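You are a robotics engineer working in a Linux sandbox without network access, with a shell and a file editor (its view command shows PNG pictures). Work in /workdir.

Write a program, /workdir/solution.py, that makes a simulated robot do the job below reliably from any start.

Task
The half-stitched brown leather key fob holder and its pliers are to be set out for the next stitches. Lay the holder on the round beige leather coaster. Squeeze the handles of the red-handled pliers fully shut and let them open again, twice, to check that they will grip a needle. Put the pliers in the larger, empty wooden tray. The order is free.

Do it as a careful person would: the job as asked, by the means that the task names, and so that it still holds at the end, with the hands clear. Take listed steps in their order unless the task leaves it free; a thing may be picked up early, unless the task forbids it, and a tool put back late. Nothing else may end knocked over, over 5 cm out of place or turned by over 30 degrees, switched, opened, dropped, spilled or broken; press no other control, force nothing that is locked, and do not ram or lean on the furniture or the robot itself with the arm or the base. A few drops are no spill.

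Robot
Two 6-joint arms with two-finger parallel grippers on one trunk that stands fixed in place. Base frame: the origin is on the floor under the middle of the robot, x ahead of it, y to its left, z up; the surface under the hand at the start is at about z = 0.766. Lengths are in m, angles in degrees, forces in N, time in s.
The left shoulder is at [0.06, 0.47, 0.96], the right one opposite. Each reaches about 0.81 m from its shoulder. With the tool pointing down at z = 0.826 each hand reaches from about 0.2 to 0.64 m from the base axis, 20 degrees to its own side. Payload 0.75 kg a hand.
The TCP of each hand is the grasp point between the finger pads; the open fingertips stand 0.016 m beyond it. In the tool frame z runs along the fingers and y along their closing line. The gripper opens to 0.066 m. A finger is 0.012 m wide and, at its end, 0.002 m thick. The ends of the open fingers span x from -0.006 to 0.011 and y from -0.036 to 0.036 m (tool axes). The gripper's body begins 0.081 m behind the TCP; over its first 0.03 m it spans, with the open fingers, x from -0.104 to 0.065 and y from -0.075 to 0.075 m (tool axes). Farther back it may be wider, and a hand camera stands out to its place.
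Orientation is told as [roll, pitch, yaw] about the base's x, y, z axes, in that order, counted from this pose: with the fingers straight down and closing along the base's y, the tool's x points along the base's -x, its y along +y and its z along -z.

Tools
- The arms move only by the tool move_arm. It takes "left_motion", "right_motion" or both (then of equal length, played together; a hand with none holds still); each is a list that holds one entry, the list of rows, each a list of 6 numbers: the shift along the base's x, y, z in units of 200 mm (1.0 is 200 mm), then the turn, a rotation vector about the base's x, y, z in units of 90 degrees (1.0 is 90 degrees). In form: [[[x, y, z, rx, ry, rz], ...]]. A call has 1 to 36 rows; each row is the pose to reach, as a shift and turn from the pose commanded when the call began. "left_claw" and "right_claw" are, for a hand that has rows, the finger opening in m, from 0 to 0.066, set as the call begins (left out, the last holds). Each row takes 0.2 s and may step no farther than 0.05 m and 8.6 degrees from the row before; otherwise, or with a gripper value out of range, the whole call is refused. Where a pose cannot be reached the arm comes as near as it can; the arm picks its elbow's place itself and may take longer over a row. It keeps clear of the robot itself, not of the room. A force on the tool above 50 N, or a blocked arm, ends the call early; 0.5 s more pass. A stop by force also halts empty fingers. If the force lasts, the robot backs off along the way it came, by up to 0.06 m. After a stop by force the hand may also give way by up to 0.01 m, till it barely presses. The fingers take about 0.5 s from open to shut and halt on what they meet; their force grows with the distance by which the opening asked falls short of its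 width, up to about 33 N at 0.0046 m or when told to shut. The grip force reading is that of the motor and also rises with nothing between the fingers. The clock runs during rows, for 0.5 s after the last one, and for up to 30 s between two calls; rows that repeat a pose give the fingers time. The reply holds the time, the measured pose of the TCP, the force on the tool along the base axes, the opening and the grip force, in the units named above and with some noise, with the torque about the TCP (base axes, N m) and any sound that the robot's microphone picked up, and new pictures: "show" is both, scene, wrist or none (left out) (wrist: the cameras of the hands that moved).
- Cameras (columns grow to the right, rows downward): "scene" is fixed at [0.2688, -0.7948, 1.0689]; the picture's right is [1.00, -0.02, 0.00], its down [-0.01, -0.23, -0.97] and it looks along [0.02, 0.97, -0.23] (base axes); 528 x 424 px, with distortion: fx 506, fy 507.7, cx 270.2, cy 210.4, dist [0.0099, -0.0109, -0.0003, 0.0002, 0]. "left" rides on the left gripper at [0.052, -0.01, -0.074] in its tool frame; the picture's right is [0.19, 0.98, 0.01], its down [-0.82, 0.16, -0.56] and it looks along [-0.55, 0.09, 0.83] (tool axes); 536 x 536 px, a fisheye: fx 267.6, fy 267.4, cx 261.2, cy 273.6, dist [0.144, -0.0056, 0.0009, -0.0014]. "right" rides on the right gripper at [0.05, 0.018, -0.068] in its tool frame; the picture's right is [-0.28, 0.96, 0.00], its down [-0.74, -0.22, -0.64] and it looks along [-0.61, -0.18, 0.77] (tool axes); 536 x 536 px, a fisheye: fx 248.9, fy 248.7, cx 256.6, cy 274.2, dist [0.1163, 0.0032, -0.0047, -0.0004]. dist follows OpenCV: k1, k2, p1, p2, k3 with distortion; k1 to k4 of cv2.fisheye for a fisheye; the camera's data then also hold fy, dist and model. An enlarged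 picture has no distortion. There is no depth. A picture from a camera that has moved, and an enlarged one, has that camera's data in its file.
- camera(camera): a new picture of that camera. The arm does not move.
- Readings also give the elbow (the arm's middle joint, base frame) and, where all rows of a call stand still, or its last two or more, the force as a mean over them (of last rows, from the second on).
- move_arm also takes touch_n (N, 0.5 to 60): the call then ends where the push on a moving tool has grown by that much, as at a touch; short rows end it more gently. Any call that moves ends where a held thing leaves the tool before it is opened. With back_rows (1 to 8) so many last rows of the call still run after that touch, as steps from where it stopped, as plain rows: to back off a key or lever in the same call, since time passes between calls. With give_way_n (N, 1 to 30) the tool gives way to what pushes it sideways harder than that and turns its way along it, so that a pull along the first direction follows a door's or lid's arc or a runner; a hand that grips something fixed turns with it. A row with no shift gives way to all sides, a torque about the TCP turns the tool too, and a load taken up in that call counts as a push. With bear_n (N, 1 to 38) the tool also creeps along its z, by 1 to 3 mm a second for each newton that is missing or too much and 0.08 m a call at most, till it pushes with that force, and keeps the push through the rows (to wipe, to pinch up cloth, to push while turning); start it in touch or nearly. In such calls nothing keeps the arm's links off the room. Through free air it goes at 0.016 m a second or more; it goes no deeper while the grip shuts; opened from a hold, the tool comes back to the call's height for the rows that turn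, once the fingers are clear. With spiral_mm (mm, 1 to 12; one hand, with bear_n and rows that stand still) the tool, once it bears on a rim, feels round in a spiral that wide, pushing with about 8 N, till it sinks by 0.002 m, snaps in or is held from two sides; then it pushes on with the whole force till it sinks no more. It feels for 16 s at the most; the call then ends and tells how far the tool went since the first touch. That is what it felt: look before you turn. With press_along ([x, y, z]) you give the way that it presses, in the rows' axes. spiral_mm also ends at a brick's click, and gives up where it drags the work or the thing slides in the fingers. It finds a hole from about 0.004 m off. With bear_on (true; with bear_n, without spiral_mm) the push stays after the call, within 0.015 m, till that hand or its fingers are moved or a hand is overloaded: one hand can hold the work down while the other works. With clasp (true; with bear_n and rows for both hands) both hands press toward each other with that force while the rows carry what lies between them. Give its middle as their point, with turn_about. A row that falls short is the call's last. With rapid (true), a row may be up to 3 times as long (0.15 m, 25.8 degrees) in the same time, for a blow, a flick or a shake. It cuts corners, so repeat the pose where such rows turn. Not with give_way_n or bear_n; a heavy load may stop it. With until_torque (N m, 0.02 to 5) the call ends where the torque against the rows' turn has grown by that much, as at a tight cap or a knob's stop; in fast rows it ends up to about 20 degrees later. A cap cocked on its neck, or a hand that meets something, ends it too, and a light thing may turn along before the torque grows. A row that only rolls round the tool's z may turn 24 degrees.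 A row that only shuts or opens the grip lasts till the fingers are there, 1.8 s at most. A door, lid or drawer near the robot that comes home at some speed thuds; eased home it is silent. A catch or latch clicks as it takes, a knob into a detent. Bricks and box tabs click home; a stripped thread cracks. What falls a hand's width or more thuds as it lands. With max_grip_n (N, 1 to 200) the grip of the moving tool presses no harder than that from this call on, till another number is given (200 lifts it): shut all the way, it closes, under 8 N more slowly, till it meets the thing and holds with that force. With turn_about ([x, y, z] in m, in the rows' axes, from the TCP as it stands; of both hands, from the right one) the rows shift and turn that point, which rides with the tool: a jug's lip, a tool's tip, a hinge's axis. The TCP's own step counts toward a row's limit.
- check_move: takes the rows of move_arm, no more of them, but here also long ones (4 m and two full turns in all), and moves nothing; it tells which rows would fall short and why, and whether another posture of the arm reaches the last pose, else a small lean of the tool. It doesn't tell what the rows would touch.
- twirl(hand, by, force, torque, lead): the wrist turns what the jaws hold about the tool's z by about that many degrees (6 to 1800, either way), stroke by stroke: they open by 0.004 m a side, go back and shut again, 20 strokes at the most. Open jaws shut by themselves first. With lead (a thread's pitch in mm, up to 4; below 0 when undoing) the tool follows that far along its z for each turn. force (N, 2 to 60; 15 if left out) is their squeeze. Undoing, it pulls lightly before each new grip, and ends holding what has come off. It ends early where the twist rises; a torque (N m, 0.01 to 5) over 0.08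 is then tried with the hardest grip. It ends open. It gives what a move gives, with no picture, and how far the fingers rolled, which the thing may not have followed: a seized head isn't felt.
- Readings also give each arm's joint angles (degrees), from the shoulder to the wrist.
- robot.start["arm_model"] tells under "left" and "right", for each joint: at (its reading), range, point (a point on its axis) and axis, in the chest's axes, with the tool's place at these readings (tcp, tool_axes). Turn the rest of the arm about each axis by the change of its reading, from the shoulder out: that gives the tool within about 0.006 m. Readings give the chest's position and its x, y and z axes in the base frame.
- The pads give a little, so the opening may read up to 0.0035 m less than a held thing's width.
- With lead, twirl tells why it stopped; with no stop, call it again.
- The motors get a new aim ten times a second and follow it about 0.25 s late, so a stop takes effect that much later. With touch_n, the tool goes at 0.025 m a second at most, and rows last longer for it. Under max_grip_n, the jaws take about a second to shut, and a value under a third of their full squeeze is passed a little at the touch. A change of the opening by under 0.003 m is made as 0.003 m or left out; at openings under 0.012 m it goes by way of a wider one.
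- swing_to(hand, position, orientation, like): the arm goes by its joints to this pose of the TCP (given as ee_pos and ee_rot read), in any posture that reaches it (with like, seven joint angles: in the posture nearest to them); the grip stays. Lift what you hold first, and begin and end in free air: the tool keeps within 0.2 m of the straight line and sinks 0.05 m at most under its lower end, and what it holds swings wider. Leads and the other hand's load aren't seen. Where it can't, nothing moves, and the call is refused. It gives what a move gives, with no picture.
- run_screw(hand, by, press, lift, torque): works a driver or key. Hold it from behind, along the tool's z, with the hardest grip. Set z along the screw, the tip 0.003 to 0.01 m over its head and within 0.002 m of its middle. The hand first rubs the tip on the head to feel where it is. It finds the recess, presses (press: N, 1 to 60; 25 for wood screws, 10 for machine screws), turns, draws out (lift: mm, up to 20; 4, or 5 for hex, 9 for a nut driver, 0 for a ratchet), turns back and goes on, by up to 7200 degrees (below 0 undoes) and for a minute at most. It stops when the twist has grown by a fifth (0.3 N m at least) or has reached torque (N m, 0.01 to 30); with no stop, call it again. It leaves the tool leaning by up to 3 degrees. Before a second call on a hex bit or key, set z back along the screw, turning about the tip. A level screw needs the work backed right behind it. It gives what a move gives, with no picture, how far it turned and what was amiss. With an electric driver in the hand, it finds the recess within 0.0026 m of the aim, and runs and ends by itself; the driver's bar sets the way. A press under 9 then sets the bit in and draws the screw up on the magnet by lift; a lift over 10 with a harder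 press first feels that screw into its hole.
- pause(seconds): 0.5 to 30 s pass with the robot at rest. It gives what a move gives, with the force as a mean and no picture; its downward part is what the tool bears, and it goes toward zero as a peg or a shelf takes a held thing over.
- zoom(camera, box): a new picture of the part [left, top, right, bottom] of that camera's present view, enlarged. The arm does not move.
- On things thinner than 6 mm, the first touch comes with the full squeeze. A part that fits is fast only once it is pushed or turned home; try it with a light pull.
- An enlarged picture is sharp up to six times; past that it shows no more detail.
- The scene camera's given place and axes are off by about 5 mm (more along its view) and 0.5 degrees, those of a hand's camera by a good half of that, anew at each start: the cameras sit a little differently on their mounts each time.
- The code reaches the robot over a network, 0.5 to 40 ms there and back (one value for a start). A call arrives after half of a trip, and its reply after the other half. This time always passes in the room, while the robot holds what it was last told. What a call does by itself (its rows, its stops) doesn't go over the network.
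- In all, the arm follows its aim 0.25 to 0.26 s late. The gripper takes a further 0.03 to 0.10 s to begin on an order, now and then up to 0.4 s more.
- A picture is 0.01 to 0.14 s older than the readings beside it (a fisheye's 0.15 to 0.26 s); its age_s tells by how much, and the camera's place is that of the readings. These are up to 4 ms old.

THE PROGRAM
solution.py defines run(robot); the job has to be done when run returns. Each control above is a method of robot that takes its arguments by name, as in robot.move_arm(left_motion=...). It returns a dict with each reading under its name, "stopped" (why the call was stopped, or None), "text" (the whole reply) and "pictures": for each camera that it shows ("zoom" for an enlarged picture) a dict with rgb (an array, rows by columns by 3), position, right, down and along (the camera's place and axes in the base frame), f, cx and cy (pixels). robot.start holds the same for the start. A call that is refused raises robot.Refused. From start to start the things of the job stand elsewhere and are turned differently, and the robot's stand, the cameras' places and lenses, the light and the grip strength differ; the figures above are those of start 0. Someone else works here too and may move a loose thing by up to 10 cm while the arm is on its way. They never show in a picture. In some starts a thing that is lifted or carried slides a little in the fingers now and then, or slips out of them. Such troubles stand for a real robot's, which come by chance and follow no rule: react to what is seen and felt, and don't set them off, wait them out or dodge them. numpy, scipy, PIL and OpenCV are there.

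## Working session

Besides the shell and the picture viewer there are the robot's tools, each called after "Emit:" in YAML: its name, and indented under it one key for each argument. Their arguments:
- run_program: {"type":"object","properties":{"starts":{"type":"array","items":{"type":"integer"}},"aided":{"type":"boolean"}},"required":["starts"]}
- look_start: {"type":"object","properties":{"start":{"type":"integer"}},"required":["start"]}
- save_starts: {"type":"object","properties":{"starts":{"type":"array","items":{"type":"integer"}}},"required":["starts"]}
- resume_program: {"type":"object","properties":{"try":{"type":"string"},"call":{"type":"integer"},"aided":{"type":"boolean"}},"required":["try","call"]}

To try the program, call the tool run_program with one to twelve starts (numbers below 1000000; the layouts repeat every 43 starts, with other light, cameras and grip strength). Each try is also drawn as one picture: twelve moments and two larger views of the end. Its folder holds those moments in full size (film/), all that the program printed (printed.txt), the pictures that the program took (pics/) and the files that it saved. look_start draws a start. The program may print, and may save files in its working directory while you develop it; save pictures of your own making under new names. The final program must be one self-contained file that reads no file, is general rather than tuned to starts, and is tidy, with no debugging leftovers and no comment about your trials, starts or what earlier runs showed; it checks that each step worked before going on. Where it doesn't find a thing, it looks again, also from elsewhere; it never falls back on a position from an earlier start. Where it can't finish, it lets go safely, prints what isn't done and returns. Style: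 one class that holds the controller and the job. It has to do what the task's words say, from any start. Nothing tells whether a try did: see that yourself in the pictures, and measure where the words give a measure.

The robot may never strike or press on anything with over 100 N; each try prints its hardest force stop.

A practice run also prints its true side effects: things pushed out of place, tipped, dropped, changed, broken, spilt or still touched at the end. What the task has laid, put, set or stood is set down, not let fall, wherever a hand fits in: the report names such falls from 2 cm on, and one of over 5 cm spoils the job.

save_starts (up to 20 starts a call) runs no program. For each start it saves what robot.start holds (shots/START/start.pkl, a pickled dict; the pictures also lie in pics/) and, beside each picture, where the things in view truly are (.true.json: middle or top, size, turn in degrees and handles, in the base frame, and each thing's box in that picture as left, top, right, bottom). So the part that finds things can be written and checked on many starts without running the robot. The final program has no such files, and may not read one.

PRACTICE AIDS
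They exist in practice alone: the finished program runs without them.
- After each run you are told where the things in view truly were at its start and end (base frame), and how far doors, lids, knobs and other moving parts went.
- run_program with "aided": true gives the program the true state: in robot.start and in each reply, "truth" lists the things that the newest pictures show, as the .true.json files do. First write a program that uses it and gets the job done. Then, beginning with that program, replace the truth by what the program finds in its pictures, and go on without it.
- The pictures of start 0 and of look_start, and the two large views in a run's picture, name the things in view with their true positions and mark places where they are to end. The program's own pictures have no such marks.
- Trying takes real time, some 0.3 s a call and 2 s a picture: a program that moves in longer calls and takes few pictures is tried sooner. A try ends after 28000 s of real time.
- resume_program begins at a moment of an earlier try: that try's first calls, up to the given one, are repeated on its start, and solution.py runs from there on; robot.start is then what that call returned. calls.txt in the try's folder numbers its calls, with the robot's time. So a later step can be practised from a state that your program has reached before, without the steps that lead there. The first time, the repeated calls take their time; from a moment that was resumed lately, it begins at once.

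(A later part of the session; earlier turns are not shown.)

```bash
cd /workdir && grep -B12 TROUBLE runs/008_start14/log.txt | cut -c1-190; n=$(grep -m1 "MISS coaster" runs/008_start11/log.txt | sed 's/\[\([0-9]*\) .*/\1/'); m=$(grep "coaster" runs/008_start7/log.txt | tail -1 | sed 's/\[\([0-9]*\) .*/\1/'); k=$(grep -m1 check runs/008_start7/log.txt | sed 's/\[\([0-9]*\) .*/\1/'); OMP_NUM_THREADS=1 python3 tools/dbg.py all 008_start11:$n 008_start7:$m,$k
```

```text
[115 t236]   cal left 1341 [ 0.2 -0.1 -0.4  0.2 -2.7 -0.  -0.2 -0.2] 756.3 mount [ 52.6 -13.2 -64.3]
[115 t236] same holder left 1 xy [570.2  51.1] yaw -20.1 size 0.965 lift 0.0 score 0.67/0.67 seen 1.00 []
[115 t236] plan holder left [ 2.  0.  0.  0. 25.  0.] 0.41 on_coaster xy [419.4 144.9] yaw -20.1 size 0.965 lift 0.0
[116 t239]   move left [572.   50.4  62.1] err [-2.1  3.   0.8] [-0.1  0.1  0.6] F [-23.0, 21.4, 0.8] open 66.0 str 578.9
[117 t240]   cal left 1626 [ 0.2 -0.1 -0.4  0.2 -2.7 -0.  -0.2 -0.2] 756.1 mount [ 52.6 -13.2 -64.3]
[117 t240] same holder left 1 xy [570.4  50.9] yaw -20.2 size 0.975 lift 0.0 score 0.64/0.64 seen 1.00 []
[118 t242]   move left [572.2  50.2  37.1] err [ 1.2 -1.2 -1.8] [ 0.   0.  -0.1] F [-23.1, 22.0, 2.7] open 66.0 str 581.7
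[119 t243]   cal left 1941 [ 0.2 -0.1 -0.4  0.2 -2.7  0.  -0.2 -0.2] 756.1 mount [ 52.6 -13.2 -64.3]
[119 t243] same holder left 1 xy [570.7  51.1] yaw -20.0 size 0.988 lift 0.0 score 0.64/0.64 seen 1.00 []
[120 t245]   move left [572.5  50.5  15.1] err [-0.3 -0.2  0.8] [-0.3 -0.3 -0.5] F [6.1, -5.9, 3.6] open 66.0 str 577.8
[121 t247]   move left [572.5  50.5  -2.9] err [-0.6 -1.3  5. ] [-0.3 -0.4  0.5] F [-22.6, 20.9, 10.6] open 66.0 str 578.6
[122 t248] touch 9.8
[122 t248] TROUBLE the fingers were halted 10 mm too high at the holder
```

View /workdir/view/a.png

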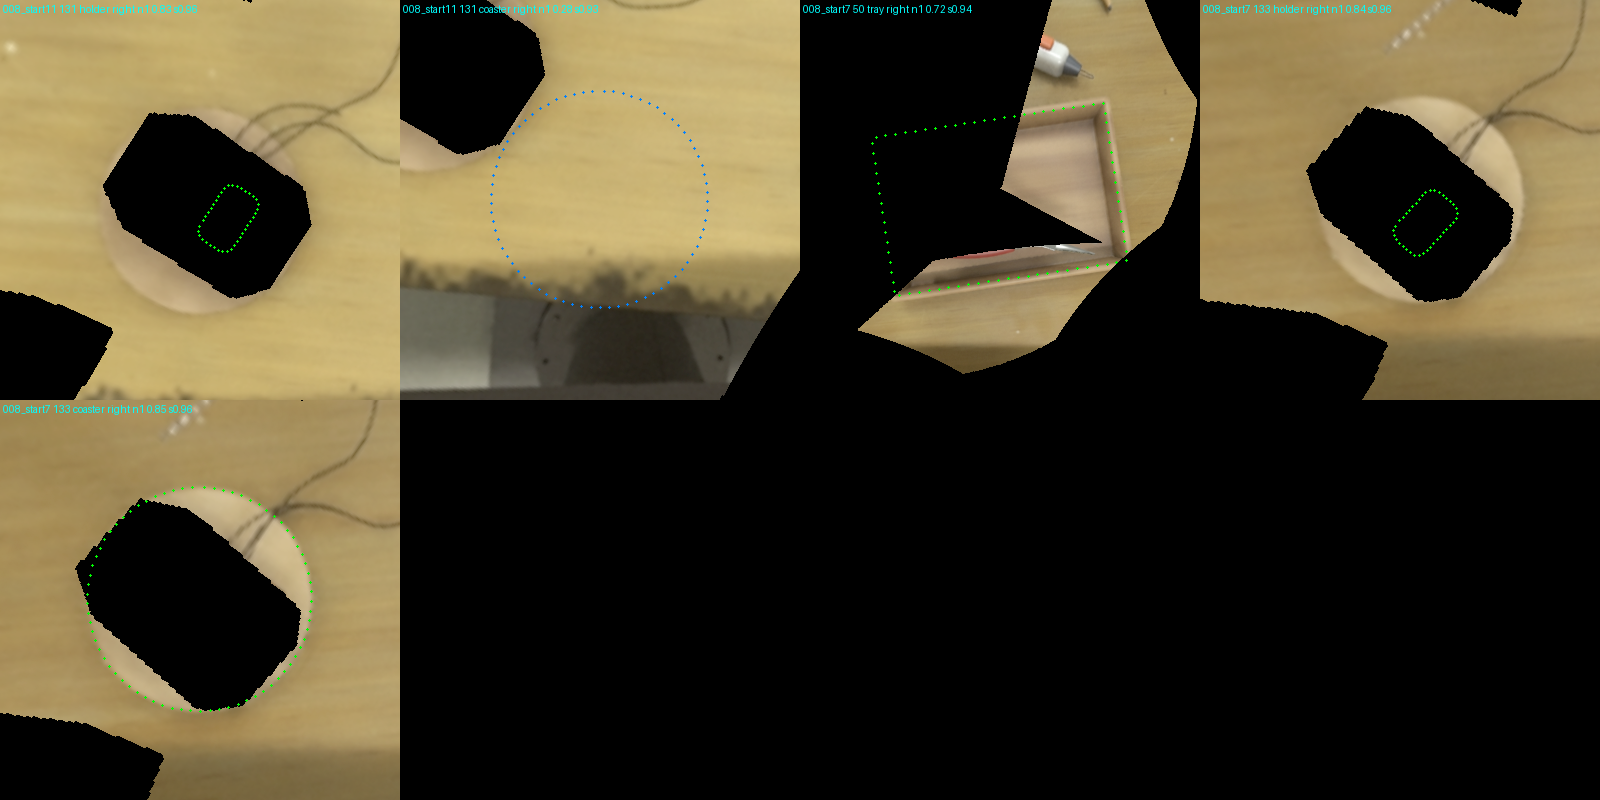

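```bash
cd /workdir && cat build.sh && cat src/a_head.py && cat src/b_shapes.py
```

```text
#!/bin/bash
cd /workdir
cat src/a_head.py src/b_shapes.py src/c_sense.py src/d_move.py src/e_job.py > tools/core.py
if [ "$1" = final ]; then cp tools/core.py solution.py; else cat tools/core.py src/z_debug.py > solution.py; fi
python3 -m py_compile solution.py && wc -l solution.py
"""Sets out a leather key fob holder and its pliers for the next stitches.

Each hand first photographs the bench from several places. Features matched between these pictures
give the errors of its joint readings and the height of the bench. The things are then found by their
outlines, and looked at again right before they are taken, before they are set down, and afterwards.

Lengths are in m and angles in radians. A hand's pose is (tip, axes): the point midway between the
ends of its fingers, and the tool's axes as columns.
"""
from contextlib import suppress
from types import SimpleNamespace

import cv2
import numpy as np
from scipy.ndimage import map_coordinates
from scipy.optimize import minimize
from scipy.spatial.transform import Rotation

DEG = np.pi / 180
UP = np.array([0.0, 0.0, 1.0])
DOWNWARD = np.diag([-1.0, 1.0, -1.0])
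SIDE = {"left": 1, "right": -1}

OPEN, EMPTY = 0.066, 0.003  # finger openings: the widest, and one that shows there is nothing between them
TIP = np.array([0.004, 0.0, 0.016])  # the fingers' ends in the tool frame
TIP_HALF_WIDTH = 0.005
# The gripper's outer corners in tool axes, counted from the tip: those of the shut fingers, and of the body.
FINGERS = np.array([[x * (TIP_HALF_WIDTH + 0.25 * min(h, 0.055)), y * (0.003 + 0.4 * h), -h]
                    for h in np.arange(6) * 0.015 for x in (1, -1) for y in (1, -1)])
BODY = np.array([[x, side * y, z] for side in (1, -1)
                 for x, y, z in [(0.065, 0.03, -0.078), (0.0, 0.075, -0.081), (-0.125, 0.03, -0.095)]]) - TIP
PLATE_FRONT, PLATE_TOP = 0.176, 0.84  # the plate that the arms stand on, with the margin that they keep

UPPER_ARM_KINK = 11.3 * DEG  # the upper arm leans by this much when the shoulder reads zero
MAX_STRETCH = 0.601  # from shoulder to wrist
SOFTNESS = np.array([0.3, 0.36, 0.2, 0.0, 0.8, 0.0]) * DEG  # how far each joint gives per N m
# The friction of each joint in N m, going back and going forward: a constant, and a part per m of reach.
FRICTION = np.array([[-0.3, -0.85, -1.7, 0, -0.37, 0], [0.3, 0.6, 1.7, 0, 0.37, 0]])
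FRICTION_PER_REACH = np.array([[0, -6.0, 0, 0, 0, 0], [0, 2.8, 0, 0, 0, 0]])
BRISK, STEADY, CALM, GENTLE = 0.04, 0.026, 0.018, 0.006  # the longest step of a row

# Likely errors of the readings from shoulder to tool (5) and of the camera's turn on its mount (3).
ERROR_SPREAD = np.array([0.2, 0.2, 3.0, 3.0, 3.0, 0.15, 0.15, 0.15]) * DEG

# Where the left hand photographs the bench (the right one mirrors it): x, y, yaw and pitch in degrees.
SURVEY = np.array([[0.30, 0.40, 0, 0], [0.46, 0.36, 0, 0], [0.52, 0.16, -20, 10],
                   [0.40, 0.02, -35, 15], [0.30, 0.06, 0, -5], [0.33, 0.24, 20, -5]])
WORK_CENTRE, WORK_HALF = np.array([0.48, 0.0]), np.array([0.33, 0.54])
PARK = (0.27, 0.42)
# Heights of the tips over the bench: clear of everything, for a look at one thing, before a grasp, and with a load.
HIGH, LOOKOUT, HOVER, CARRY = 0.2, 0.15, 0.11, 0.019


# ---------------------------------------------------------------------------------------- geometry

def other(hand):
    return "left" if hand == "right" else "right"


def length(v):
    return np.linalg.norm(v, axis=-1)


def unit(v):
    return v / (length(v)[..., None] + 1e-12)


def dot(a, b):
    return np.sum(a * b, axis=-1)


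def apply(matrix, v):
    return np.einsum("...ij,...j->...i", matrix, v)


def wrap(angle):
    return (angle + np.pi) % (2 * np.pi) - np.pi


def heading(yaw):
    return np.stack([np.cos(yaw), np.sin(yaw)], axis=-1)


def turned(xy, yaw):
    """Plane vectors turned by yaw."""
    xy = np.asarray(xy, float)
    return xy[..., :1] * heading(yaw) + xy[..., 1:] * heading(yaw + np.pi / 2)


def at_height(xy, z):
    xy = np.asarray(xy, float)
    return np.stack(np.broadcast_arrays(xy[..., 0], xy[..., 1], z), axis=-1)


def rotation(vector):
    vector = np.asarray(vector, float)
    return Rotation.from_rotvec(vector.reshape(-1, 3)).as_matrix().reshape(vector.shape + (3,))


def rotation_vector(matrix):
    return Rotation.from_matrix(matrix).as_rotvec()


def tool_axes(yaw, pitch=0.0, roll=0.0):
    """Fingers down and closing across yaw; pitch swings their ends toward yaw, roll tips the closing line."""
    angles = np.stack(np.broadcast_arrays(yaw, roll, -pitch), axis=-1)
    return Rotation.from_euler("ZXY", angles.reshape(-1, 3)).as_matrix().reshape(angles.shape + (3,)) @ DOWNWARD


def lean_and_yaw(axes):
    """Splits tool axes into a level rotation vector and the yaw of the upright tool."""
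    normal = np.cross(-UP, axes[..., 2])
    lean = unit(normal) * np.arctan2(length(normal), -axes[..., 2, 2])[..., None]
    upright = rotation(-lean) @ axes
    return lean, np.arctan2(-upright[..., 1, 0], -upright[..., 0, 0])


def combinations(*choices):
    return np.stack(np.meshgrid(*choices, indexing="ij"), axis=-1).reshape(-1, len(choices))


def grid(centre, half, step):
    """Plane points around centre; the first index runs along x, the second along y."""
    x, y = (c + np.arange(-h, h, step) for c, h in zip(centre, np.broadcast_to(half, 2)))
    return np.stack(np.meshgrid(x, y, indexing="ij"), axis=-1)


def look_up(chart, points, outside):
    """The values that a chart of the whole work area has at plane points."""
    cells = (points - WORK_CENTRE + WORK_HALF) / (2 * WORK_HALF) * chart.shape
    return map_coordinates(chart, np.moveaxis(cells, -1, 0), order=0, cval=outside)


def curve(start, goal, bow, share):
    """Coordinates at shares of the way from start to goal; bow holds the way's swerve to the left and its S-bend."""
    swerve = np.asarray(bow) @ np.sin(np.outer([np.pi, 2 * np.pi], share))
    left = np.r_[turned(unit((goal - start)[:2]), np.pi / 2), np.zeros(4)]
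    return start + share[:, None] * (goal - start) + swerve[..., None] * left


# ---------------------------------------------------------------------------------------- pictures

def fisheye_radius(picture, angle):
    return angle * np.polyval(np.r_[picture["dist"][::-1], 1.0], angle ** 2)


def to_pixels(picture, rays):
    across = length(rays[..., :2]) + 1e-12
    radius = fisheye_radius(picture, np.minimum(np.arctan2(across, rays[..., 2]), 1.35))
    scaled = rays[..., :2] * (radius / across)[..., None]
    return (scaled * [picture["f"], picture["fy"]] + [picture["cx"], picture["cy"]]).astype(np.float32)


def to_rays(picture, pixels):
    scaled = (pixels - [picture["cx"], picture["cy"]]) / [picture["f"], picture["fy"]]
    angles = np.linspace(0, 1.35, 1000)
    angle = np.interp(length(scaled), fisheye_radius(picture, angles), angles)
    return at_height(unit(scaled) * np.sin(angle)[..., None], np.cos(angle))


def sample(image, pixels):
    return cv2.remap(image, pixels[..., 0], pixels[..., 1], cv2.INTER_LINEAR)


def clear_pixels(picture, mount, mount_axes, opening):
    """Marks what a hand's picture shows of the room: inside the lens circle, and not the gripper."""
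    rows, columns = np.indices(picture["rgb"].shape[:2])
    rays = to_rays(picture, np.stack([columns, rows], axis=-1))
    in_tool = rays @ mount_axes.T
    clear = (rays[..., 2] > np.cos(59 * DEG)) & (in_tool[..., 2] > 0.2)
    for side in (1, -1):
        normals = np.array([[0, -side, 0], [0, side, 0.4], [1, 0, 0.29], [-1, 0, 0.21], [0, 0, 1]])
        limits = np.array([0, 0.003, TIP_HALF_WIDTH, TIP_HALF_WIDTH, 0]) + 0.0025
        rate = in_tool @ normals.T + 1e-12
        crossing = (limits - normals @ (mount - TIP - [0, side * opening / 2, 0])) / rate
        enters, leaves = np.where(rate < 0, crossing, 0).max(-1), np.where(rate > 0, crossing, 0.2).min(-1)
        clear &= np.maximum(enters, 0) > leaves
    return clear.astype(np.float32)


def mount_from_fingers(pictures, mount, mount_axes):
    """Corrects the camera's place in the tool frame by where its pictures show the open fingers' ends."""
    brightest = np.sort([p["rgb"].max(axis=2) for p in pictures], axis=0)[-2].astype(np.float32)
    plane = grid(TIP[:2], (0.016, 0.046), 0.0001)
    x, y = plane[:, 0, 0], plane[0, :, 1]
    fitted = mount.copy()
    for _ in range(3):
        image = sample(brightest, to_pixels(pictures[0], (at_height(plane, TIP[2]) - fitted) @ mount_axes))
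        dark = image < (np.percentile(image, 2) + np.median(image)) / 2
        corners = []
        for side in (1, -1):
            inner = np.where(dark & (side * y > 0.02), side * y, 1.0).min(axis=1)
            edge = inner < inner.min() + 0.001
            corners.append((x[edge].max(), side * np.median(inner[edge])))
        corners = np.array(corners)
        scale = OPEN / (corners[0, 1] - corners[1, 1])
        fitted = TIP + [TIP_HALF_WIDTH, 0, 0] - scale * (at_height(corners.mean(axis=0), TIP[2]) - fitted)
    return fitted if length(fitted - mount) < 0.015 else mount


def features(picture, clear):
    grey = cv2.cvtColor(picture["rgb"], cv2.COLOR_RGB2GRAY)
    mask = cv2.erode(clear.astype(np.uint8), np.ones((9, 9), np.uint8))
    points, marks = cv2.SIFT_create(2500, contrastThreshold=0.008).detectAndCompute(grey, mask)
    if marks is None:
        return np.zeros((0, 3)), np.zeros((0, 128), np.float32)
    return to_rays(picture, np.array([p.pt for p in points])), np.sqrt(marks / (marks.sum(1, keepdims=True) + 1))


def matched_rays(first, second):
    """Rays to the same spots in two views, as rows of two camera-frame directions."""
    if min(len(first.marks), len(second.marks)) < 20:
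        return np.zeros((0, 6))
    pairs = [(a.queryIdx, a.trainIdx) for a, b in cv2.BFMatcher().knnMatch(first.marks, second.marks, k=2)
             if a.distance < 0.75 * b.distance]
    if len(pairs) < 15:
        return np.zeros((0, 6))
    a, b = (view.rays[list(index)] for view, index in zip((first, second), zip(*pairs)))
    _, good = cv2.findEssentialMat(a[:, :2] / a[:, 2:], b[:, :2] / b[:, 2:], np.eye(3), cv2.RANSAC, 0.999, 0.005)
    if good is None or good.sum() < 12:
        return np.zeros((0, 6))
    return np.c_[a, b][good.ravel() > 0]


def streaks(tones):
    """For each pixel of the bench at 1 mm: how much of a thin grey line runs through it, and of a thin dark one."""
    greyness, lightness = tones @ np.float32([-0.5, -0.5, 1]), tones @ np.float32([0, 0.5, 0.5])
    grey = np.zeros_like(greyness)
    for angle in np.arange(16) * np.pi / 16:
        along, across = np.moveaxis(turned(grid((0.5, 0.5), 9.5, 1), -angle), -1, 0)
        window = np.exp(-(along / 7) ** 4 - (across / 1.3) ** 2 / 2)
        kernel = window * (np.average(across ** 2, weights=window) - across ** 2)
        line, shift = cv2.filter2D(greyness, -1, kernel / np.abs(kernel).sum()), np.rint(7 * heading(angle)).astype(int)
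        grey = np.maximum(grey, np.minimum(np.roll(line, shift, (0, 1)), np.roll(line, -shift, (0, 1))))
    dark = cv2.morphologyEx(cv2.GaussianBlur(lightness, (0, 0), 0.8), cv2.MORPH_BLACKHAT, np.ones((7, 7)))
    return np.dstack([cv2.dilate(grey, np.ones((3, 3))), cv2.blur(cv2.dilate(dark, np.ones((7, 7))), (5, 5))])


def robust_step(residuals, x, tolerance, spread):
    """One Gauss-Newton step that ignores residuals far beyond their tolerance and pulls x toward zero."""
    r = residuals(x)
    weight = 1 / (1 + (r / tolerance) ** 2) / max(1.0, tolerance)
    slope = np.array([(residuals(x + 1e-6 * e) - r) * weight / 1e-6 for e in np.eye(len(x))])
    return x - np.linalg.solve(slope @ slope.T + np.diag(spread ** -2), slope @ (r * weight) + x / spread ** 2)


# ------------------------------------------------------------------------------------------ shapes

def edge_points(polygon, spacing, bright_inside=True):
    """Points along a counterclockwise polygon, as rows of x, y and the direction to the brighter side."""
    closed = np.r_[polygon, polygon[:1]]
    run = np.r_[0, np.cumsum(length(np.diff(closed, axis=0)))]
    marks = np.arange(spacing / 2, run[-1], spacing)
    before, after = (np.stack([np.interp(marks + d, run, c) for c in closed.T], axis=1) for d in (-2e-4, 2e-4))
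    along = np.arctan2(*(after - before).T[::-1])
    return np.c_[(before + after) / 2, along + (np.pi / 2 if bright_inside else -np.pi / 2)]


def rounded_box(half_x, half_y, radius, x=0.0):
    corners = np.array([[1, 1], [-1, 1], [-1, -1], [1, -1]]) * [half_x - radius, half_y - radius] + [x, 0]
    return np.concatenate([c + radius * heading((k + np.linspace(0, 1, 12)) * np.pi / 2)
                           for k, c in enumerate(corners)])


def handle_spine(x):
    """Points on the middle line of the left handle, and its direction there; the jaws point along x from the pivot."""
    cubic = np.polyfit([-0.084, -0.0753, -0.0635, -0.0496, -0.0345, -0.0195],
                       [0.0201, 0.0215, 0.0219, 0.0203, 0.0162, 0.0101], 3)
    return np.c_[x, np.polyval(cubic, x)], np.arctan(np.polyval(np.polyder(cubic), x))


def handle_edges():
    """The outlines of both red handles."""
    spine, slope = handle_spine(np.linspace(-0.084, -0.023, 12))
    cap = np.linspace(-np.pi / 2, np.pi / 2, 8)
    polygon = np.r_[spine + HANDLE_RADIUS * heading(slope - np.pi / 2),
                    spine[-1] + HANDLE_RADIUS * heading(slope[-1] + cap),
                    (spine + HANDLE_RADIUS * heading(slope + np.pi / 2))[::-1],
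                    spine[0] - HANDLE_RADIUS * heading(slope[0] + cap)]
    edges = edge_points(polygon, 0.004)
    return np.r_[edges, edges * [1, -1, -1]]


def layer(z, edges, shown=(-np.inf, np.inf), either_way=False):
    """Edges at height z; each shows while the camera's slant toward its bright side is in this range."""
    return SimpleNamespace(z=z, edges=edges, shown=shown, rectify=np.abs if either_way else np.positive)


LIGHTNESS = np.float32([0.0, 1.0, 0.0])  # weights of the logarithms of red, green and blue
REDNESS = np.float32([1.0, -1.6, 0.6])
HANDLE_RADIUS = 0.0042
COASTER_RADIUS, COASTER_TOP = 0.0467, 0.0035
TRAY_INSIDE, TRAY_WALL, TRAY_FLOOR, TRAY_RIM = np.array([0.094, 0.064]), 0.005, 0.006, 0.025
FLANGE = np.array([[39.5, 18], [23, 27.5], [-31, 27.5], [-39.5, 17],
                   [-39.5, -17], [-31, -27.5], [23, -27.5], [39.5, -18]]) / 1000

# Each thing at size 1: the edges it is known by, the yaws and sizes to try, the score that proves it,
# and the corners of the ground that it covers.
SHAPES = {
    "pliers": SimpleNamespace(
        layers=[layer(HANDLE_RADIUS, handle_edges())],
        colour=REDNESS, contrast=0.3, yaws=np.arange(0, 360, 6) * DEG, sizes=(0.96, 1.04, 1.12), sure=0.55,
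        outline=np.array([[0.03, 0], [-0.055, 0.026], [-0.089, 0.025], [-0.089, -0.025], [-0.055, -0.026]])),
    "holder": SimpleNamespace(
        layers=[layer(0.0193, edge_points(rounded_box(0.0084, 0.0135, 0.005, -0.0145), 0.002, False)),
                layer(0.0102, edge_points(rounded_box(0.0313, 0.0213, 0.009, 0.0026), 0.003), (-np.inf, 0.2)),
                layer(0.0015, edge_points(FLANGE, 0.007, False), (-0.1, np.inf))],
        colour=LIGHTNESS, contrast=0.2, yaws=np.arange(0, 360, 10) * DEG, sizes=(0.97, 1.09), sure=0.5,
        outline=FLANGE),
    "coaster": SimpleNamespace(
        layers=[layer(COASTER_TOP, edge_points(rounded_box(*[COASTER_RADIUS] * 3), 0.004))],
        colour=LIGHTNESS, contrast=0.06, yaws=[0.0], sizes=np.arange(0.9, 1.2, 0.04), sure=0.6,
        outline=COASTER_RADIUS * heading(np.arange(12) * 30 * DEG)),
    "tray": SimpleNamespace(
        layers=[layer(TRAY_RIM, edge_points(rounded_box(*TRAY_INSIDE, 0.001), 0.008, False)),
                layer(TRAY_RIM, edge_points(rounded_box(*TRAY_INSIDE + TRAY_WALL, 0.002), 0.016), either_way=True)],
        colour=LIGHTNESS, contrast=0.06, yaws=np.arange(0, 180, 3) * DEG, sizes=np.arange(0.87, 1.2, 0.04), sure=0.6,
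        outline=(TRAY_INSIDE + TRAY_WALL) * np.array([[1, 1], [-1, 1], [-1, -1], [1, -1]])),
}
BASES = {"pliers": "tray", "holder": "coaster"}


def placed(thing, xy, yaw, lift=0.0):
    """The same thing at another place, or at many; lift is its height over the bench."""
    return SimpleNamespace(xy=xy, yaw=yaw, size=thing.size, lift=lift)


def outline(name, thing):
    """The corners of the ground that a thing covers."""
    return thing.xy[..., None, :] + thing.size * turned(SHAPES[name].outline, np.asarray(thing.yaw)[..., None])


def displacement(name, before, after):
    """How far the outline of a thing has shifted between two sightings."""
    if name == "coaster":
        return length(after.xy - before.xy)
    return length(outline(name, before)[:, None] - outline(name, after)).min(axis=1).max()


def depth_inside(tray, points):
    """How far plane points lie inside the tray's walls; negative outside."""
    return np.min(TRAY_INSIDE * tray.size - np.abs(turned(points - tray.xy, -tray.yaw)), axis=-1)


def ground(name, thing):
    """Points spread over the ground that a thing covers, and a little beyond."""
    corners = outline(name, thing)
    middle = corners.mean(axis=-2, keepdims=True)
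    rim = np.concatenate([corners, (corners + np.roll(corners, 1, axis=-2)) / 2], axis=-2)
    return np.concatenate([middle + share * (rim - middle) for share in (0.3, 0.7, 1.1)], axis=-2)


def gripper_corners(tip, axes, opening):
    """The outer corners of the fingers, from their ends upward, and those of the gripper's body."""
    spread = np.asarray(opening)[..., None, None] / 2 * np.sign(FINGERS) * [0, 1, 0]
    return [tip[..., None, :] + corners @ np.swapaxes(axes, -1, -2) for corners in (FINGERS + spread, BODY)]


def hold(name, spots, opening, widths, force=200, max_skew=6, max_roll=3, ledge=0.0):
    """A way to grip a thing at spots of x, y, direction and cost, with all the grasps that it allows."""
    index, end, skew, pitch, roll = combinations(np.arange(len(spots)), (0, 180), np.arange(-max_skew, max_skew + 1, 3),
                                                 np.arange(-30, 51, 5), np.arange(-max_roll, max_roll + 1, 3)).T
    x, y, yaw, cost = np.array(spots)[index].T
    cost = cost + (skew / 6) ** 2 + (pitch / 50) ** 2 + (roll / 3) ** 2 + end / 900
    grasps = np.rec.fromarrays([x, y, 0 * x, yaw + end * DEG, skew * DEG, pitch * DEG, roll * DEG, 0 * x + opening, cost],
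                               names="x, y, height, yaw, skew, pitch, roll, opening, cost")
    return SimpleNamespace(name=name, grasps=grasps, plain=grasps[(skew == 0) & (roll == 0) & (cost < 0.9)],
                           widths=widths, force=force, ledge=ledge)


def handle_spots():
    """Spots on either handle; the nearer to the pliers' middle of weight, the better."""
    left = np.c_[np.c_[handle_spine(np.array([-0.04, -0.055, -0.07]))], [0.0, 1.0, 3.0]]
    return np.r_[left, left * [1, -1, -1, 1]]


BOTH_HANDLES = hold("pliers", [(-0.06, 0, 0, 0)], OPEN, (0.035, 0.042))
ONE_HANDLE = hold("pliers", handle_spots(), 0.026, (0.004, 0.012), max_roll=6)  # leaves the pliers open
FLANGE_EDGES = hold("holder", [(0.002, 0, 0, 0)], OPEN, (0.05, 0.059), max_skew=3)
# Coming askew, the fingers may land on the flange and get only the tapering dome: enough to turn the holder.
ASKEW_SIDES = hold("holder", [(0.002, 0, 0, 0)], OPEN, (0.036, 0.059), force=12, max_skew=33, max_roll=9, ledge=0.011)


def squared_up(grasps):
    """Grasps as they are once the closing fingers have turned the thing into line."""
    grasps = grasps.copy()
    grasps.skew = 0.0
    return grasps
```

```bash
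cd /workdir && cat src/c_sense.py
```

```text
class Job:
    """The controller of both arms, and the job that they do."""

    def __init__(self, robot):
        self.robot = robot
        self.state = dict(robot.start)
        self.room = None  # a chart of the distance to the nearest loose thing that has no part in the job
        self.squeezes = 0
        self.set_down_by = {}
        self.arms = {hand: self.describe_arm(hand) for hand in SIDE}

    def describe_arm(self, hand):
        model, picture = self.state["arm_model"][hand], self.state["pictures"][hand]
        points = np.array(model["point"])
        tcp, axes = self.reading(hand)
        camera_axes = rotation(rotation_vector(np.array([picture[k] for k in ("right", "down", "along")]).T))
        return SimpleNamespace(
            shoulder=points[1] + self.state["chest position"],
            upper=length(points[3] - points[1]), fore=length(points[5] - points[3]),
            hand=length(model["tcp"] - points[5]), max_lean=model["range"][1][1] * DEG + UPPER_ARM_KINK,
            mount=axes.T @ (picture["position"] - tcp), mount_axes=axes.T @ camera_axes,
            errors=np.zeros(8), bench=None, views=[], matches=np.zeros((0, 8)),
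            overview=[], edges=None, things={}, load=None)

    # ---------------------------------------------------------------------------------- kinematics

    def reading(self, hand, state=None):
        """The TCP and the tool's axes as the motors tell them."""
        state = state or self.state
        axes = Rotation.from_euler("xyz", state[hand + "_ee_rot"], degrees=True).as_matrix() @ DOWNWARD
        return np.array(state[hand + "_ee_pos"]), axes

    def posture(self, hand, tcp, axes):
        """The elbow-up posture for TCP poses: the angle, axis and pivot of each joint."""
        arm = self.arms[hand]
        wrist = tcp - arm.hand * axes[..., 2]
        span = wrist - arm.shoulder
        stretch, radius, outward = length(span), length(span[..., :2]), unit(span * [1, 1, 0])
        cosine = (stretch ** 2 + arm.upper ** 2 - arm.fore ** 2) / (2 * stretch * arm.upper)
        lean = np.arctan2(radius, span[..., 2]) - np.arccos(np.clip(cosine, -1, 1))
        upper = np.sin(lean)[..., None] * outward + np.cos(lean)[..., None] * UP
        elbow = arm.shoulder + arm.upper * upper
        fore, across = unit(wrist - elbow), np.cross(UP, outward)
        fold, bend = (np.arccos(np.clip(dot(fore, link), -1, 1)) for link in (upper, axes[..., 2]))
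        waist = np.arctan2(span[..., 1], span[..., 0])
        joint_axes = np.broadcast_arrays(UP, across, across, fore, unit(np.cross(fore, axes[..., 2])), axes[..., 2])
        pivots = np.broadcast_arrays(arm.shoulder, arm.shoulder, elbow, wrist, wrist, wrist)
        spin = np.stack(joint_axes, axis=-1)
        shift = np.stack([np.cross(a, tcp - p) for a, p in zip(joint_axes, pivots)], axis=-1)
        return SimpleNamespace(angles=np.stack([waist, lean, fold, 0 * bend, bend, 0 * bend], axis=-1),
                               waist=waist, lean=lean, bend=bend, stretch=stretch, radius=radius,
                               spin=spin, shift=shift)

    def corrected(self, hand, tcp, axes, sign=1):
        """Turns read TCP poses into true ones or, with sign -1, true ones into read ones."""
        posture = self.posture(hand, tcp, axes)
        errors = sign * np.r_[0, self.arms[hand].errors[:5]]
        return tcp + posture.shift @ errors, rotation(posture.spin @ errors) @ axes

    def pose(self, hand):
        tcp, axes = self.corrected(hand, *self.reading(hand))
        return tcp + axes @ TIP, axes

    def to_reading(self, hand, tip, axes):
        return self.corrected(hand, tip - axes @ TIP, axes, -1)

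    # --------------------------------------------------------------------------------- calibration

    def add_view(self, hand, shot):
        """Files a hand's picture with its pose, and matches it with the most alike of the earlier ones."""
        arm, picture = self.arms[hand], shot["pictures"][hand]
        tcp, axes = self.reading(hand, shot)
        posture = self.posture(hand, tcp, axes)
        clear = clear_pixels(picture, arm.mount, arm.mount_axes, shot[hand + "_opening"])
        view = SimpleNamespace(hand=hand, picture=picture, tcp=tcp, axes=axes, spin=posture.spin,
                               shift=posture.shift, clear=clear, tones=np.log(picture["rgb"] + np.float32(10)))
        view.rays, view.marks = features(picture, clear)
        unlike = {k: length(old.tcp - tcp) + 0.1 * length(rotation_vector(old.axes.T @ axes))
                  for k, old in enumerate(arm.views) if length(old.tcp - tcp) > 0.025}
        for k in sorted(unlike, key=unlike.get)[:4]:
            rays = matched_rays(arm.views[k], view)
            arm.matches = np.r_[arm.matches, np.c_[np.tile([k, len(arm.views)], (len(rays), 1)), rays]]
        arm.views.append(view)
        return view

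    def cameras(self, hand, views, errors):
        """The true places and axes of the camera in these views, if the readings have these errors."""
        arm, joints = self.arms[hand], np.r_[0, errors[:5]]
        axes = rotation([v.spin @ joints for v in views]) @ np.array([v.axes for v in views])
        places = np.array([v.tcp + v.shift @ joints for v in views]) + axes @ arm.mount
        return places, axes @ arm.mount_axes @ rotation(errors[5:8])

    def calibrate(self, hand):
        """Fits the errors of the readings and the height of the bench to all matched features."""
        arm = self.arms[hand]
        first, second = arm.matches[:, :2].astype(int).T

        def sight_lines(x):
            places, axes = self.cameras(hand, arm.views, x)
            return (places[first], apply(axes[first], arm.matches[:, 2:5]),
                    places[second], apply(axes[second], arm.matches[:, 5:8]))

        def misses(x):
            """By how many pixels the two sight lines of each match miss each other."""
            p, a, q, b = sight_lines(x)
            across_a, across_b = np.cross(q - p, a), np.cross(q - p, b)
            return 260 * dot(across_a, b) / np.hypot(length(across_a), length(across_b))

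        def misses_on_bench(x):
            """The same, and by how many pixels they fail to meet on the bench."""
            p, a, q, b = sight_lines(x)
            spot = p + a * ((x[8] - p[:, 2]) / np.minimum(a[:, 2], -0.01))[:, None]
            return np.r_[misses(x), 180 * dot(np.cross(unit(spot - q), b), unit(np.cross(q - p, b)))]

        tolerances = [1.0, 0.5, 0.5]
        if arm.bench is None:
            for tolerance in np.geomspace(20, 0.5, 10):
                arm.errors = robust_step(misses, arm.errors, tolerance, ERROR_SPREAD)
            p, a, q, b = sight_lines(arm.errors)
            normal = np.cross(a, b)
            depth = dot(np.cross(q - p, b), normal) / (dot(normal, normal) + 1e-12)
            heights = (p[:, 2] + depth * a[:, 2])[(length(normal) > 0.15) & (a[:, 2] < -0.6) & (depth < 0.6)]
            if len(heights) < 40:
                raise RuntimeError(f"the {hand} camera does not show the bench")
            arm.bench = max(heights, key=lambda z: np.sum(np.abs(heights - z) < 0.003))
            tolerances = np.geomspace(2, 0.5, 10)
        x = np.r_[arm.errors, arm.bench]
        for tolerance in tolerances:
            x = robust_step(misses_on_bench, x, tolerance, np.r_[ERROR_SPREAD, 10.0])
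        arm.errors, arm.bench = x[:8], x[8]

    # ------------------------------------------------------------------------------------- finding

    def project(self, view, points, height):
        """The sight lines of a view to plane points at a height over the bench, and their pixels."""
        arm = self.arms[view.hand]
        (place,), (axes,) = self.cameras(view.hand, [view], arm.errors)
        rays = at_height(points, arm.bench + height) - place
        return rays, to_pixels(view.picture, rays @ axes)

    def blend(self, views, plane, height, blur, measure):
        """Measures something on a level plane in each view, and blends the results, the steepest views foremost."""
        total, weights = 0.0, 0.0
        for view in views:
            rays, pixels = self.project(view, plane, height)
            seen = cv2.GaussianBlur(sample(view.clear, pixels), (0, 0), blur) > 0.9
            weight = seen * np.clip(-unit(rays)[..., 2], 0, 1) ** 16
            total, weights = total + weight[..., None] * measure(sample(view.tones, pixels), rays), weights + weight
        return np.float32(total / np.maximum(weights, 1e-30)[..., None]), weights > 1e-15

    def slopes(self, views, colour, plane, height, blur):
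        """For each point of a level plane: the step in colour across it, if it is seen, and the camera's slant."""
        def measure(tones, rays):
            image = cv2.GaussianBlur(tones @ colour, (0, 0), blur)
            return np.dstack([*np.gradient(image * 2.5 * blur), rays[..., :2] / rays[..., 2:]])

        values, seen = self.blend(views, plane, height, blur, measure)
        return values[..., :2], seen, values[..., 2:]

    def candidates(self, shape, views, centre, half, lift):
        """The best few rough places of a shape within half of centre, as x, y, yaw and size."""
        step, border = 0.002, 80
        plane = grid(centre, np.asarray(half) + border * step, step)
        directions = heading(np.arange(16) * np.pi / 8).astype(np.float32)
        votes = []
        for part in shape.layers:
            slope, _, slant = self.slopes(views, shape.colour, plane, lift + part.z, 1.1)
            slope = slope / np.hypot(length(slope), shape.contrast)[..., None]
            votes.append([part.rectify(slope @ d) ** 3 * (np.digitize(slant @ d, part.shown) == 1) for d in directions])
        inner = plane[border:-border, border:-border]
        rows, columns = inner.shape[:2]
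        settings = combinations(shape.yaws, shape.sizes)
        best, winner = np.full((rows, columns), -np.inf, np.float32), np.zeros((rows, columns), int)
        for index, (yaw, size) in enumerate(settings):
            score = np.zeros_like(best)
            for part, vote in zip(shape.layers, votes):
                cells = np.rint(turned(part.edges[:, :2], yaw) * size / step).astype(int) + border
                bins = np.rint((part.edges[:, 2] + yaw) * 8 / np.pi).astype(int) % 16
                for (i, j), k in zip(cells, bins):
                    score += vote[k][i:i + rows, j:j + columns]
            winner[score > best] = index
            best = np.maximum(best, score)
        found = []
        for _ in range(4):
            cell = np.unravel_index(best.argmax(), best.shape)
            found.append(np.r_[inner[cell], settings[winner[cell]]])
            best[length(inner - inner[cell]) < 0.02] = -np.inf
        return found

    def fit(self, shape, views, guess, lift):
        """Lays a shape exactly on the edges near a rough place; its score tells how well they agree."""
        step = 0.0006
        extent = max(length(part.edges[:, :2]).max() for part in shape.layers)
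        plane = grid(guess[:2], 1.25 * extent + 0.015, step)
        scale = 0.002 * np.array([1, 1, 1 / extent, 1 / extent])
        sights = np.array([self.project(view, guess[:2], 0.0)[0] for view in views])
        slant = min(sights[:, :2] / sights[:, 2:], key=length)
        shown = [part.edges[np.digitize(heading(part.edges[:, 2] + guess[2]) @ slant, part.shown) == 1]
                 for part in shape.layers]

        def probe(x, fields):
            """For each edge point: the step in colour across it, along it, and whether it is seen."""
            rows = []
            for part, edges, (slope, seen, _) in zip(shape.layers, shown, fields):
                cells = ((x[:2] + x[3] * turned(edges[:, :2], x[2]) - plane[0, 0]) / step).T
                values = np.stack([map_coordinates(slope[..., k], cells, order=1) for k in (0, 1)], axis=-1)
                values = part.rectify(turned(values, -edges[:, 2] - x[2]))
                rows.append(np.c_[values, map_coordinates(seen, cells, order=0)])
            return np.concatenate(rows).T

        def misfit(change):
            across = probe(x + change * scale, fields)[0]
            return 2e-4 * dot(change, change) - np.tanh(across / (4 * shape.contrast)).mean()

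        x = np.array(guess, float)
        for blur in (3.0, 1.3):
            fields = [self.slopes(views, shape.colour, plane, lift + part.z * x[3], blur) for part in shape.layers]
            x = x + scale * minimize(misfit, np.zeros(4), method="Nelder-Mead",
                                     options={"initial_simplex": np.eye(5, 4) - 0.2, "xatol": 0.02, "fatol": 1e-4}).x
            if blur == 3.0:
                across, along, seen = probe(x, fields)
        agreement = (across / np.sqrt(across ** 2 + along ** 2 + shape.contrast ** 2)) ** 3
        support = np.mean(agreement * seen) * (shape.sizes[0] - 0.1 < x[3] < shape.sizes[-1] + 0.15)
        return SimpleNamespace(xy=x[:2], yaw=x[2], size=x[3], lift=lift,
                               seen=seen.mean(), support=support, score=support / max(seen.mean(), 0.7))

    def fits(self, name, views, centre, half, lift=0.0):
        """The convincing fits of a thing within half of centre and by lift over the bench, the best first."""
        shape = SHAPES[name]
        found = [self.fit(shape, views, guess, lift) for guess in self.candidates(shape, views, centre, half, lift)]
        return sorted((thing for thing in found if thing.score >= shape.sure), key=lambda thing: -thing.score)

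    def note(self, hand, name, thing):
        """Keeps where a hand saw a thing; the other hand keeps its own sighting unless the thing has moved."""
        self.arms[hand].things[name] = thing
        known = self.arms[other(hand)].things
        if name not in known or displacement(name, known[name], thing) > 0.03:
            known[name] = thing

    def photograph(self, hand):
        return self.command(hand, np.zeros((1, 6)), show="wrist")

    def look(self, hand):
        view = self.add_view(hand, self.photograph(hand))
        self.calibrate(hand)
        return view

    def hide(self, view, name, thing):
        """Blanks a thing out of a view, so that it does not count against what lies beneath it."""
        _, pixels = self.project(view, outline(name, thing), thing.lift + np.array([[0.0], [0.014]]))
        cv2.fillConvexPoly(view.clear, cv2.convexHull(pixels.reshape(-1, 2).astype(np.int32)), 0)

    def refit(self, name, view):
        """Fits a thing near where it is known to be, and tells how far from there it came out."""
        known = self.arms[view.hand].things[name]
        thing = self.fit(SHAPES[name], [view], np.r_[known.xy, known.yaw, known.size], known.lift)
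        return thing, displacement(name, known, thing)

    def spot(self, name, view):
        """Finds a thing in a view: by a part of it if it has stayed in place, else by most of it."""
        things = self.arms[view.hand].things
        if name == "coaster":
            self.hide(view, "holder", things["holder"])
        thing, shift = self.refit(name, view)
        if thing.support / max(thing.seen, 0.3) < SHAPES[name].sure + 0.08 or shift > 0.01:
            found = self.fits(name, [view], things[name].xy, 0.14, things[name].lift)
            if not found:
                return False
            thing = found[0]
        nearer = 1 - things[name].size / thing.size
        if name == "pliers" and abs(nearer) > 0.03:  # they look larger when they lean on something
            shift = -nearer * self.project(view, thing.xy, thing.lift)[0]
            thing = placed(things[name], thing.xy + shift[:2], thing.yaw, max(thing.lift + shift[2], 0.0))
        self.note(view.hand, name, thing)
        return True

    def inspect(self, hand, *names):
        """Looks for things from above the first one, from up to three sides, and failing that all over the bench."""
        arm = self.arms[hand]
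        self.park(other(hand))
        for turn in (0, 50 * DEG, -50 * DEG):
            middle = at_height(outline(names[0], arm.things[names[0]]).mean(axis=0), arm.bench + LOOKOUT)
            yaw = self.posture(hand, middle, DOWNWARD).waist + turn
            self.travel(hand, middle - at_height(0.04 * heading(yaw), 0.0), tool_axes(yaw))
            view = self.look(hand)
            names = [name for name in names if not self.spot(name, view)]
            if not names:
                return
        self.survey(names)

    def scan(self, hand, height, shift):
        """Photographs this hand's half of the bench from above, and parks the hand."""
        arm, side, shots = self.arms[hand], SIDE[hand], []
        for x, y, yaw, pitch in SURVEY + shift:
            self.travel(hand, np.array([x, side * y, height]), tool_axes(side * yaw * DEG, pitch * DEG))
            shots.append(self.photograph(hand))
        if not arm.views:
            arm.mount = mount_from_fingers([shot["pictures"][hand] for shot in shots], arm.mount, arm.mount_axes)
        arm.overview = [self.add_view(hand, shot) for shot in shots]
        self.calibrate(hand)
        self.park(hand)
        slope, seen, _ = self.slopes(arm.overview, LIGHTNESS, grid(WORK_CENTRE, WORK_HALF, 0.002), 0.002, 1.1)
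        arm.edges = cv2.dilate(np.where(seen, length(slope), 1).astype(np.float32), np.ones((11, 11)))

    def survey(self, names):
        """Searches the whole bench for these things with both hands, if need be again from other places."""
        for shift in ([0, 0, 0, 0], [-0.04, -0.05, -30, -5], [0.02, 0.04, 25, 10]):
            for hand in SIDE:
                self.park(hand)
            for hand in SIDE:
                self.scan(hand, self.high(), shift)
            missing = []
            for name in names:
                sightings = [(self.merit(hand, name, thing), hand, thing) for hand, arm in self.arms.items()
                             for thing in self.fits(name, arm.overview, WORK_CENTRE, WORK_HALF)]
                sightings = sorted((s for s in sightings if s[0] >= SHAPES[name].sure), key=lambda s: s[0])
                for _, hand, thing in sightings:
                    self.note(hand, name, thing)
                if not sightings:
                    missing.append(name)
            names = missing
            if not names:
                self.chart_room()
                return
        raise LookupError("not found: " + ", ".join(names))

    def merit(self, hand, name, thing):
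        """The score of a sighting, less the edges inside a thing that should be plain and empty."""
        if name not in BASES.values():
            return thing.score
        inside = (ground(name, thing) + thing.xy) / 2
        return thing.score - max(np.median(look_up(self.arms[hand].edges, inside, 1.0)) - 0.1, 0)

    def chart_room(self):
        """Charts the needles and other loose things by the grey lines that they make on the wood; threads are dark."""
        plane = grid(WORK_CENTRE, WORK_HALF, 0.001)
        bare = np.ones(plane.shape[:2], bool)
        for arm in self.arms.values():
            values, seen = self.blend(arm.overview, plane, 0.0005, 6.0, lambda tones, _: streaks(tones))
            (grey, dark), (usual_grey, usual_dark) = np.moveaxis(values, -1, 0), np.percentile(values[seen], 40, axis=0)
            marks = np.uint8((grey > 2.5 * usual_grey + 0.005) & (dark - usual_dark < 5.5 * grey))
            for name, thing in arm.things.items():
                corners = np.int32((outline(name, thing) - plane[0, 0])[:, ::-1] * 1000)
                cv2.polylines(cv2.fillConvexPoly(marks, corners, 0), [corners], True, 0, 20)
            _, labels, stats, _ = cv2.connectedComponentsWithStats(marks)
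            bare &= (labels == 0) | (stats[labels, cv2.CC_STAT_AREA] < 40)
        self.room = 0.001 * cv2.distanceTransform(np.uint8(bare), cv2.DIST_L2, 5)
```

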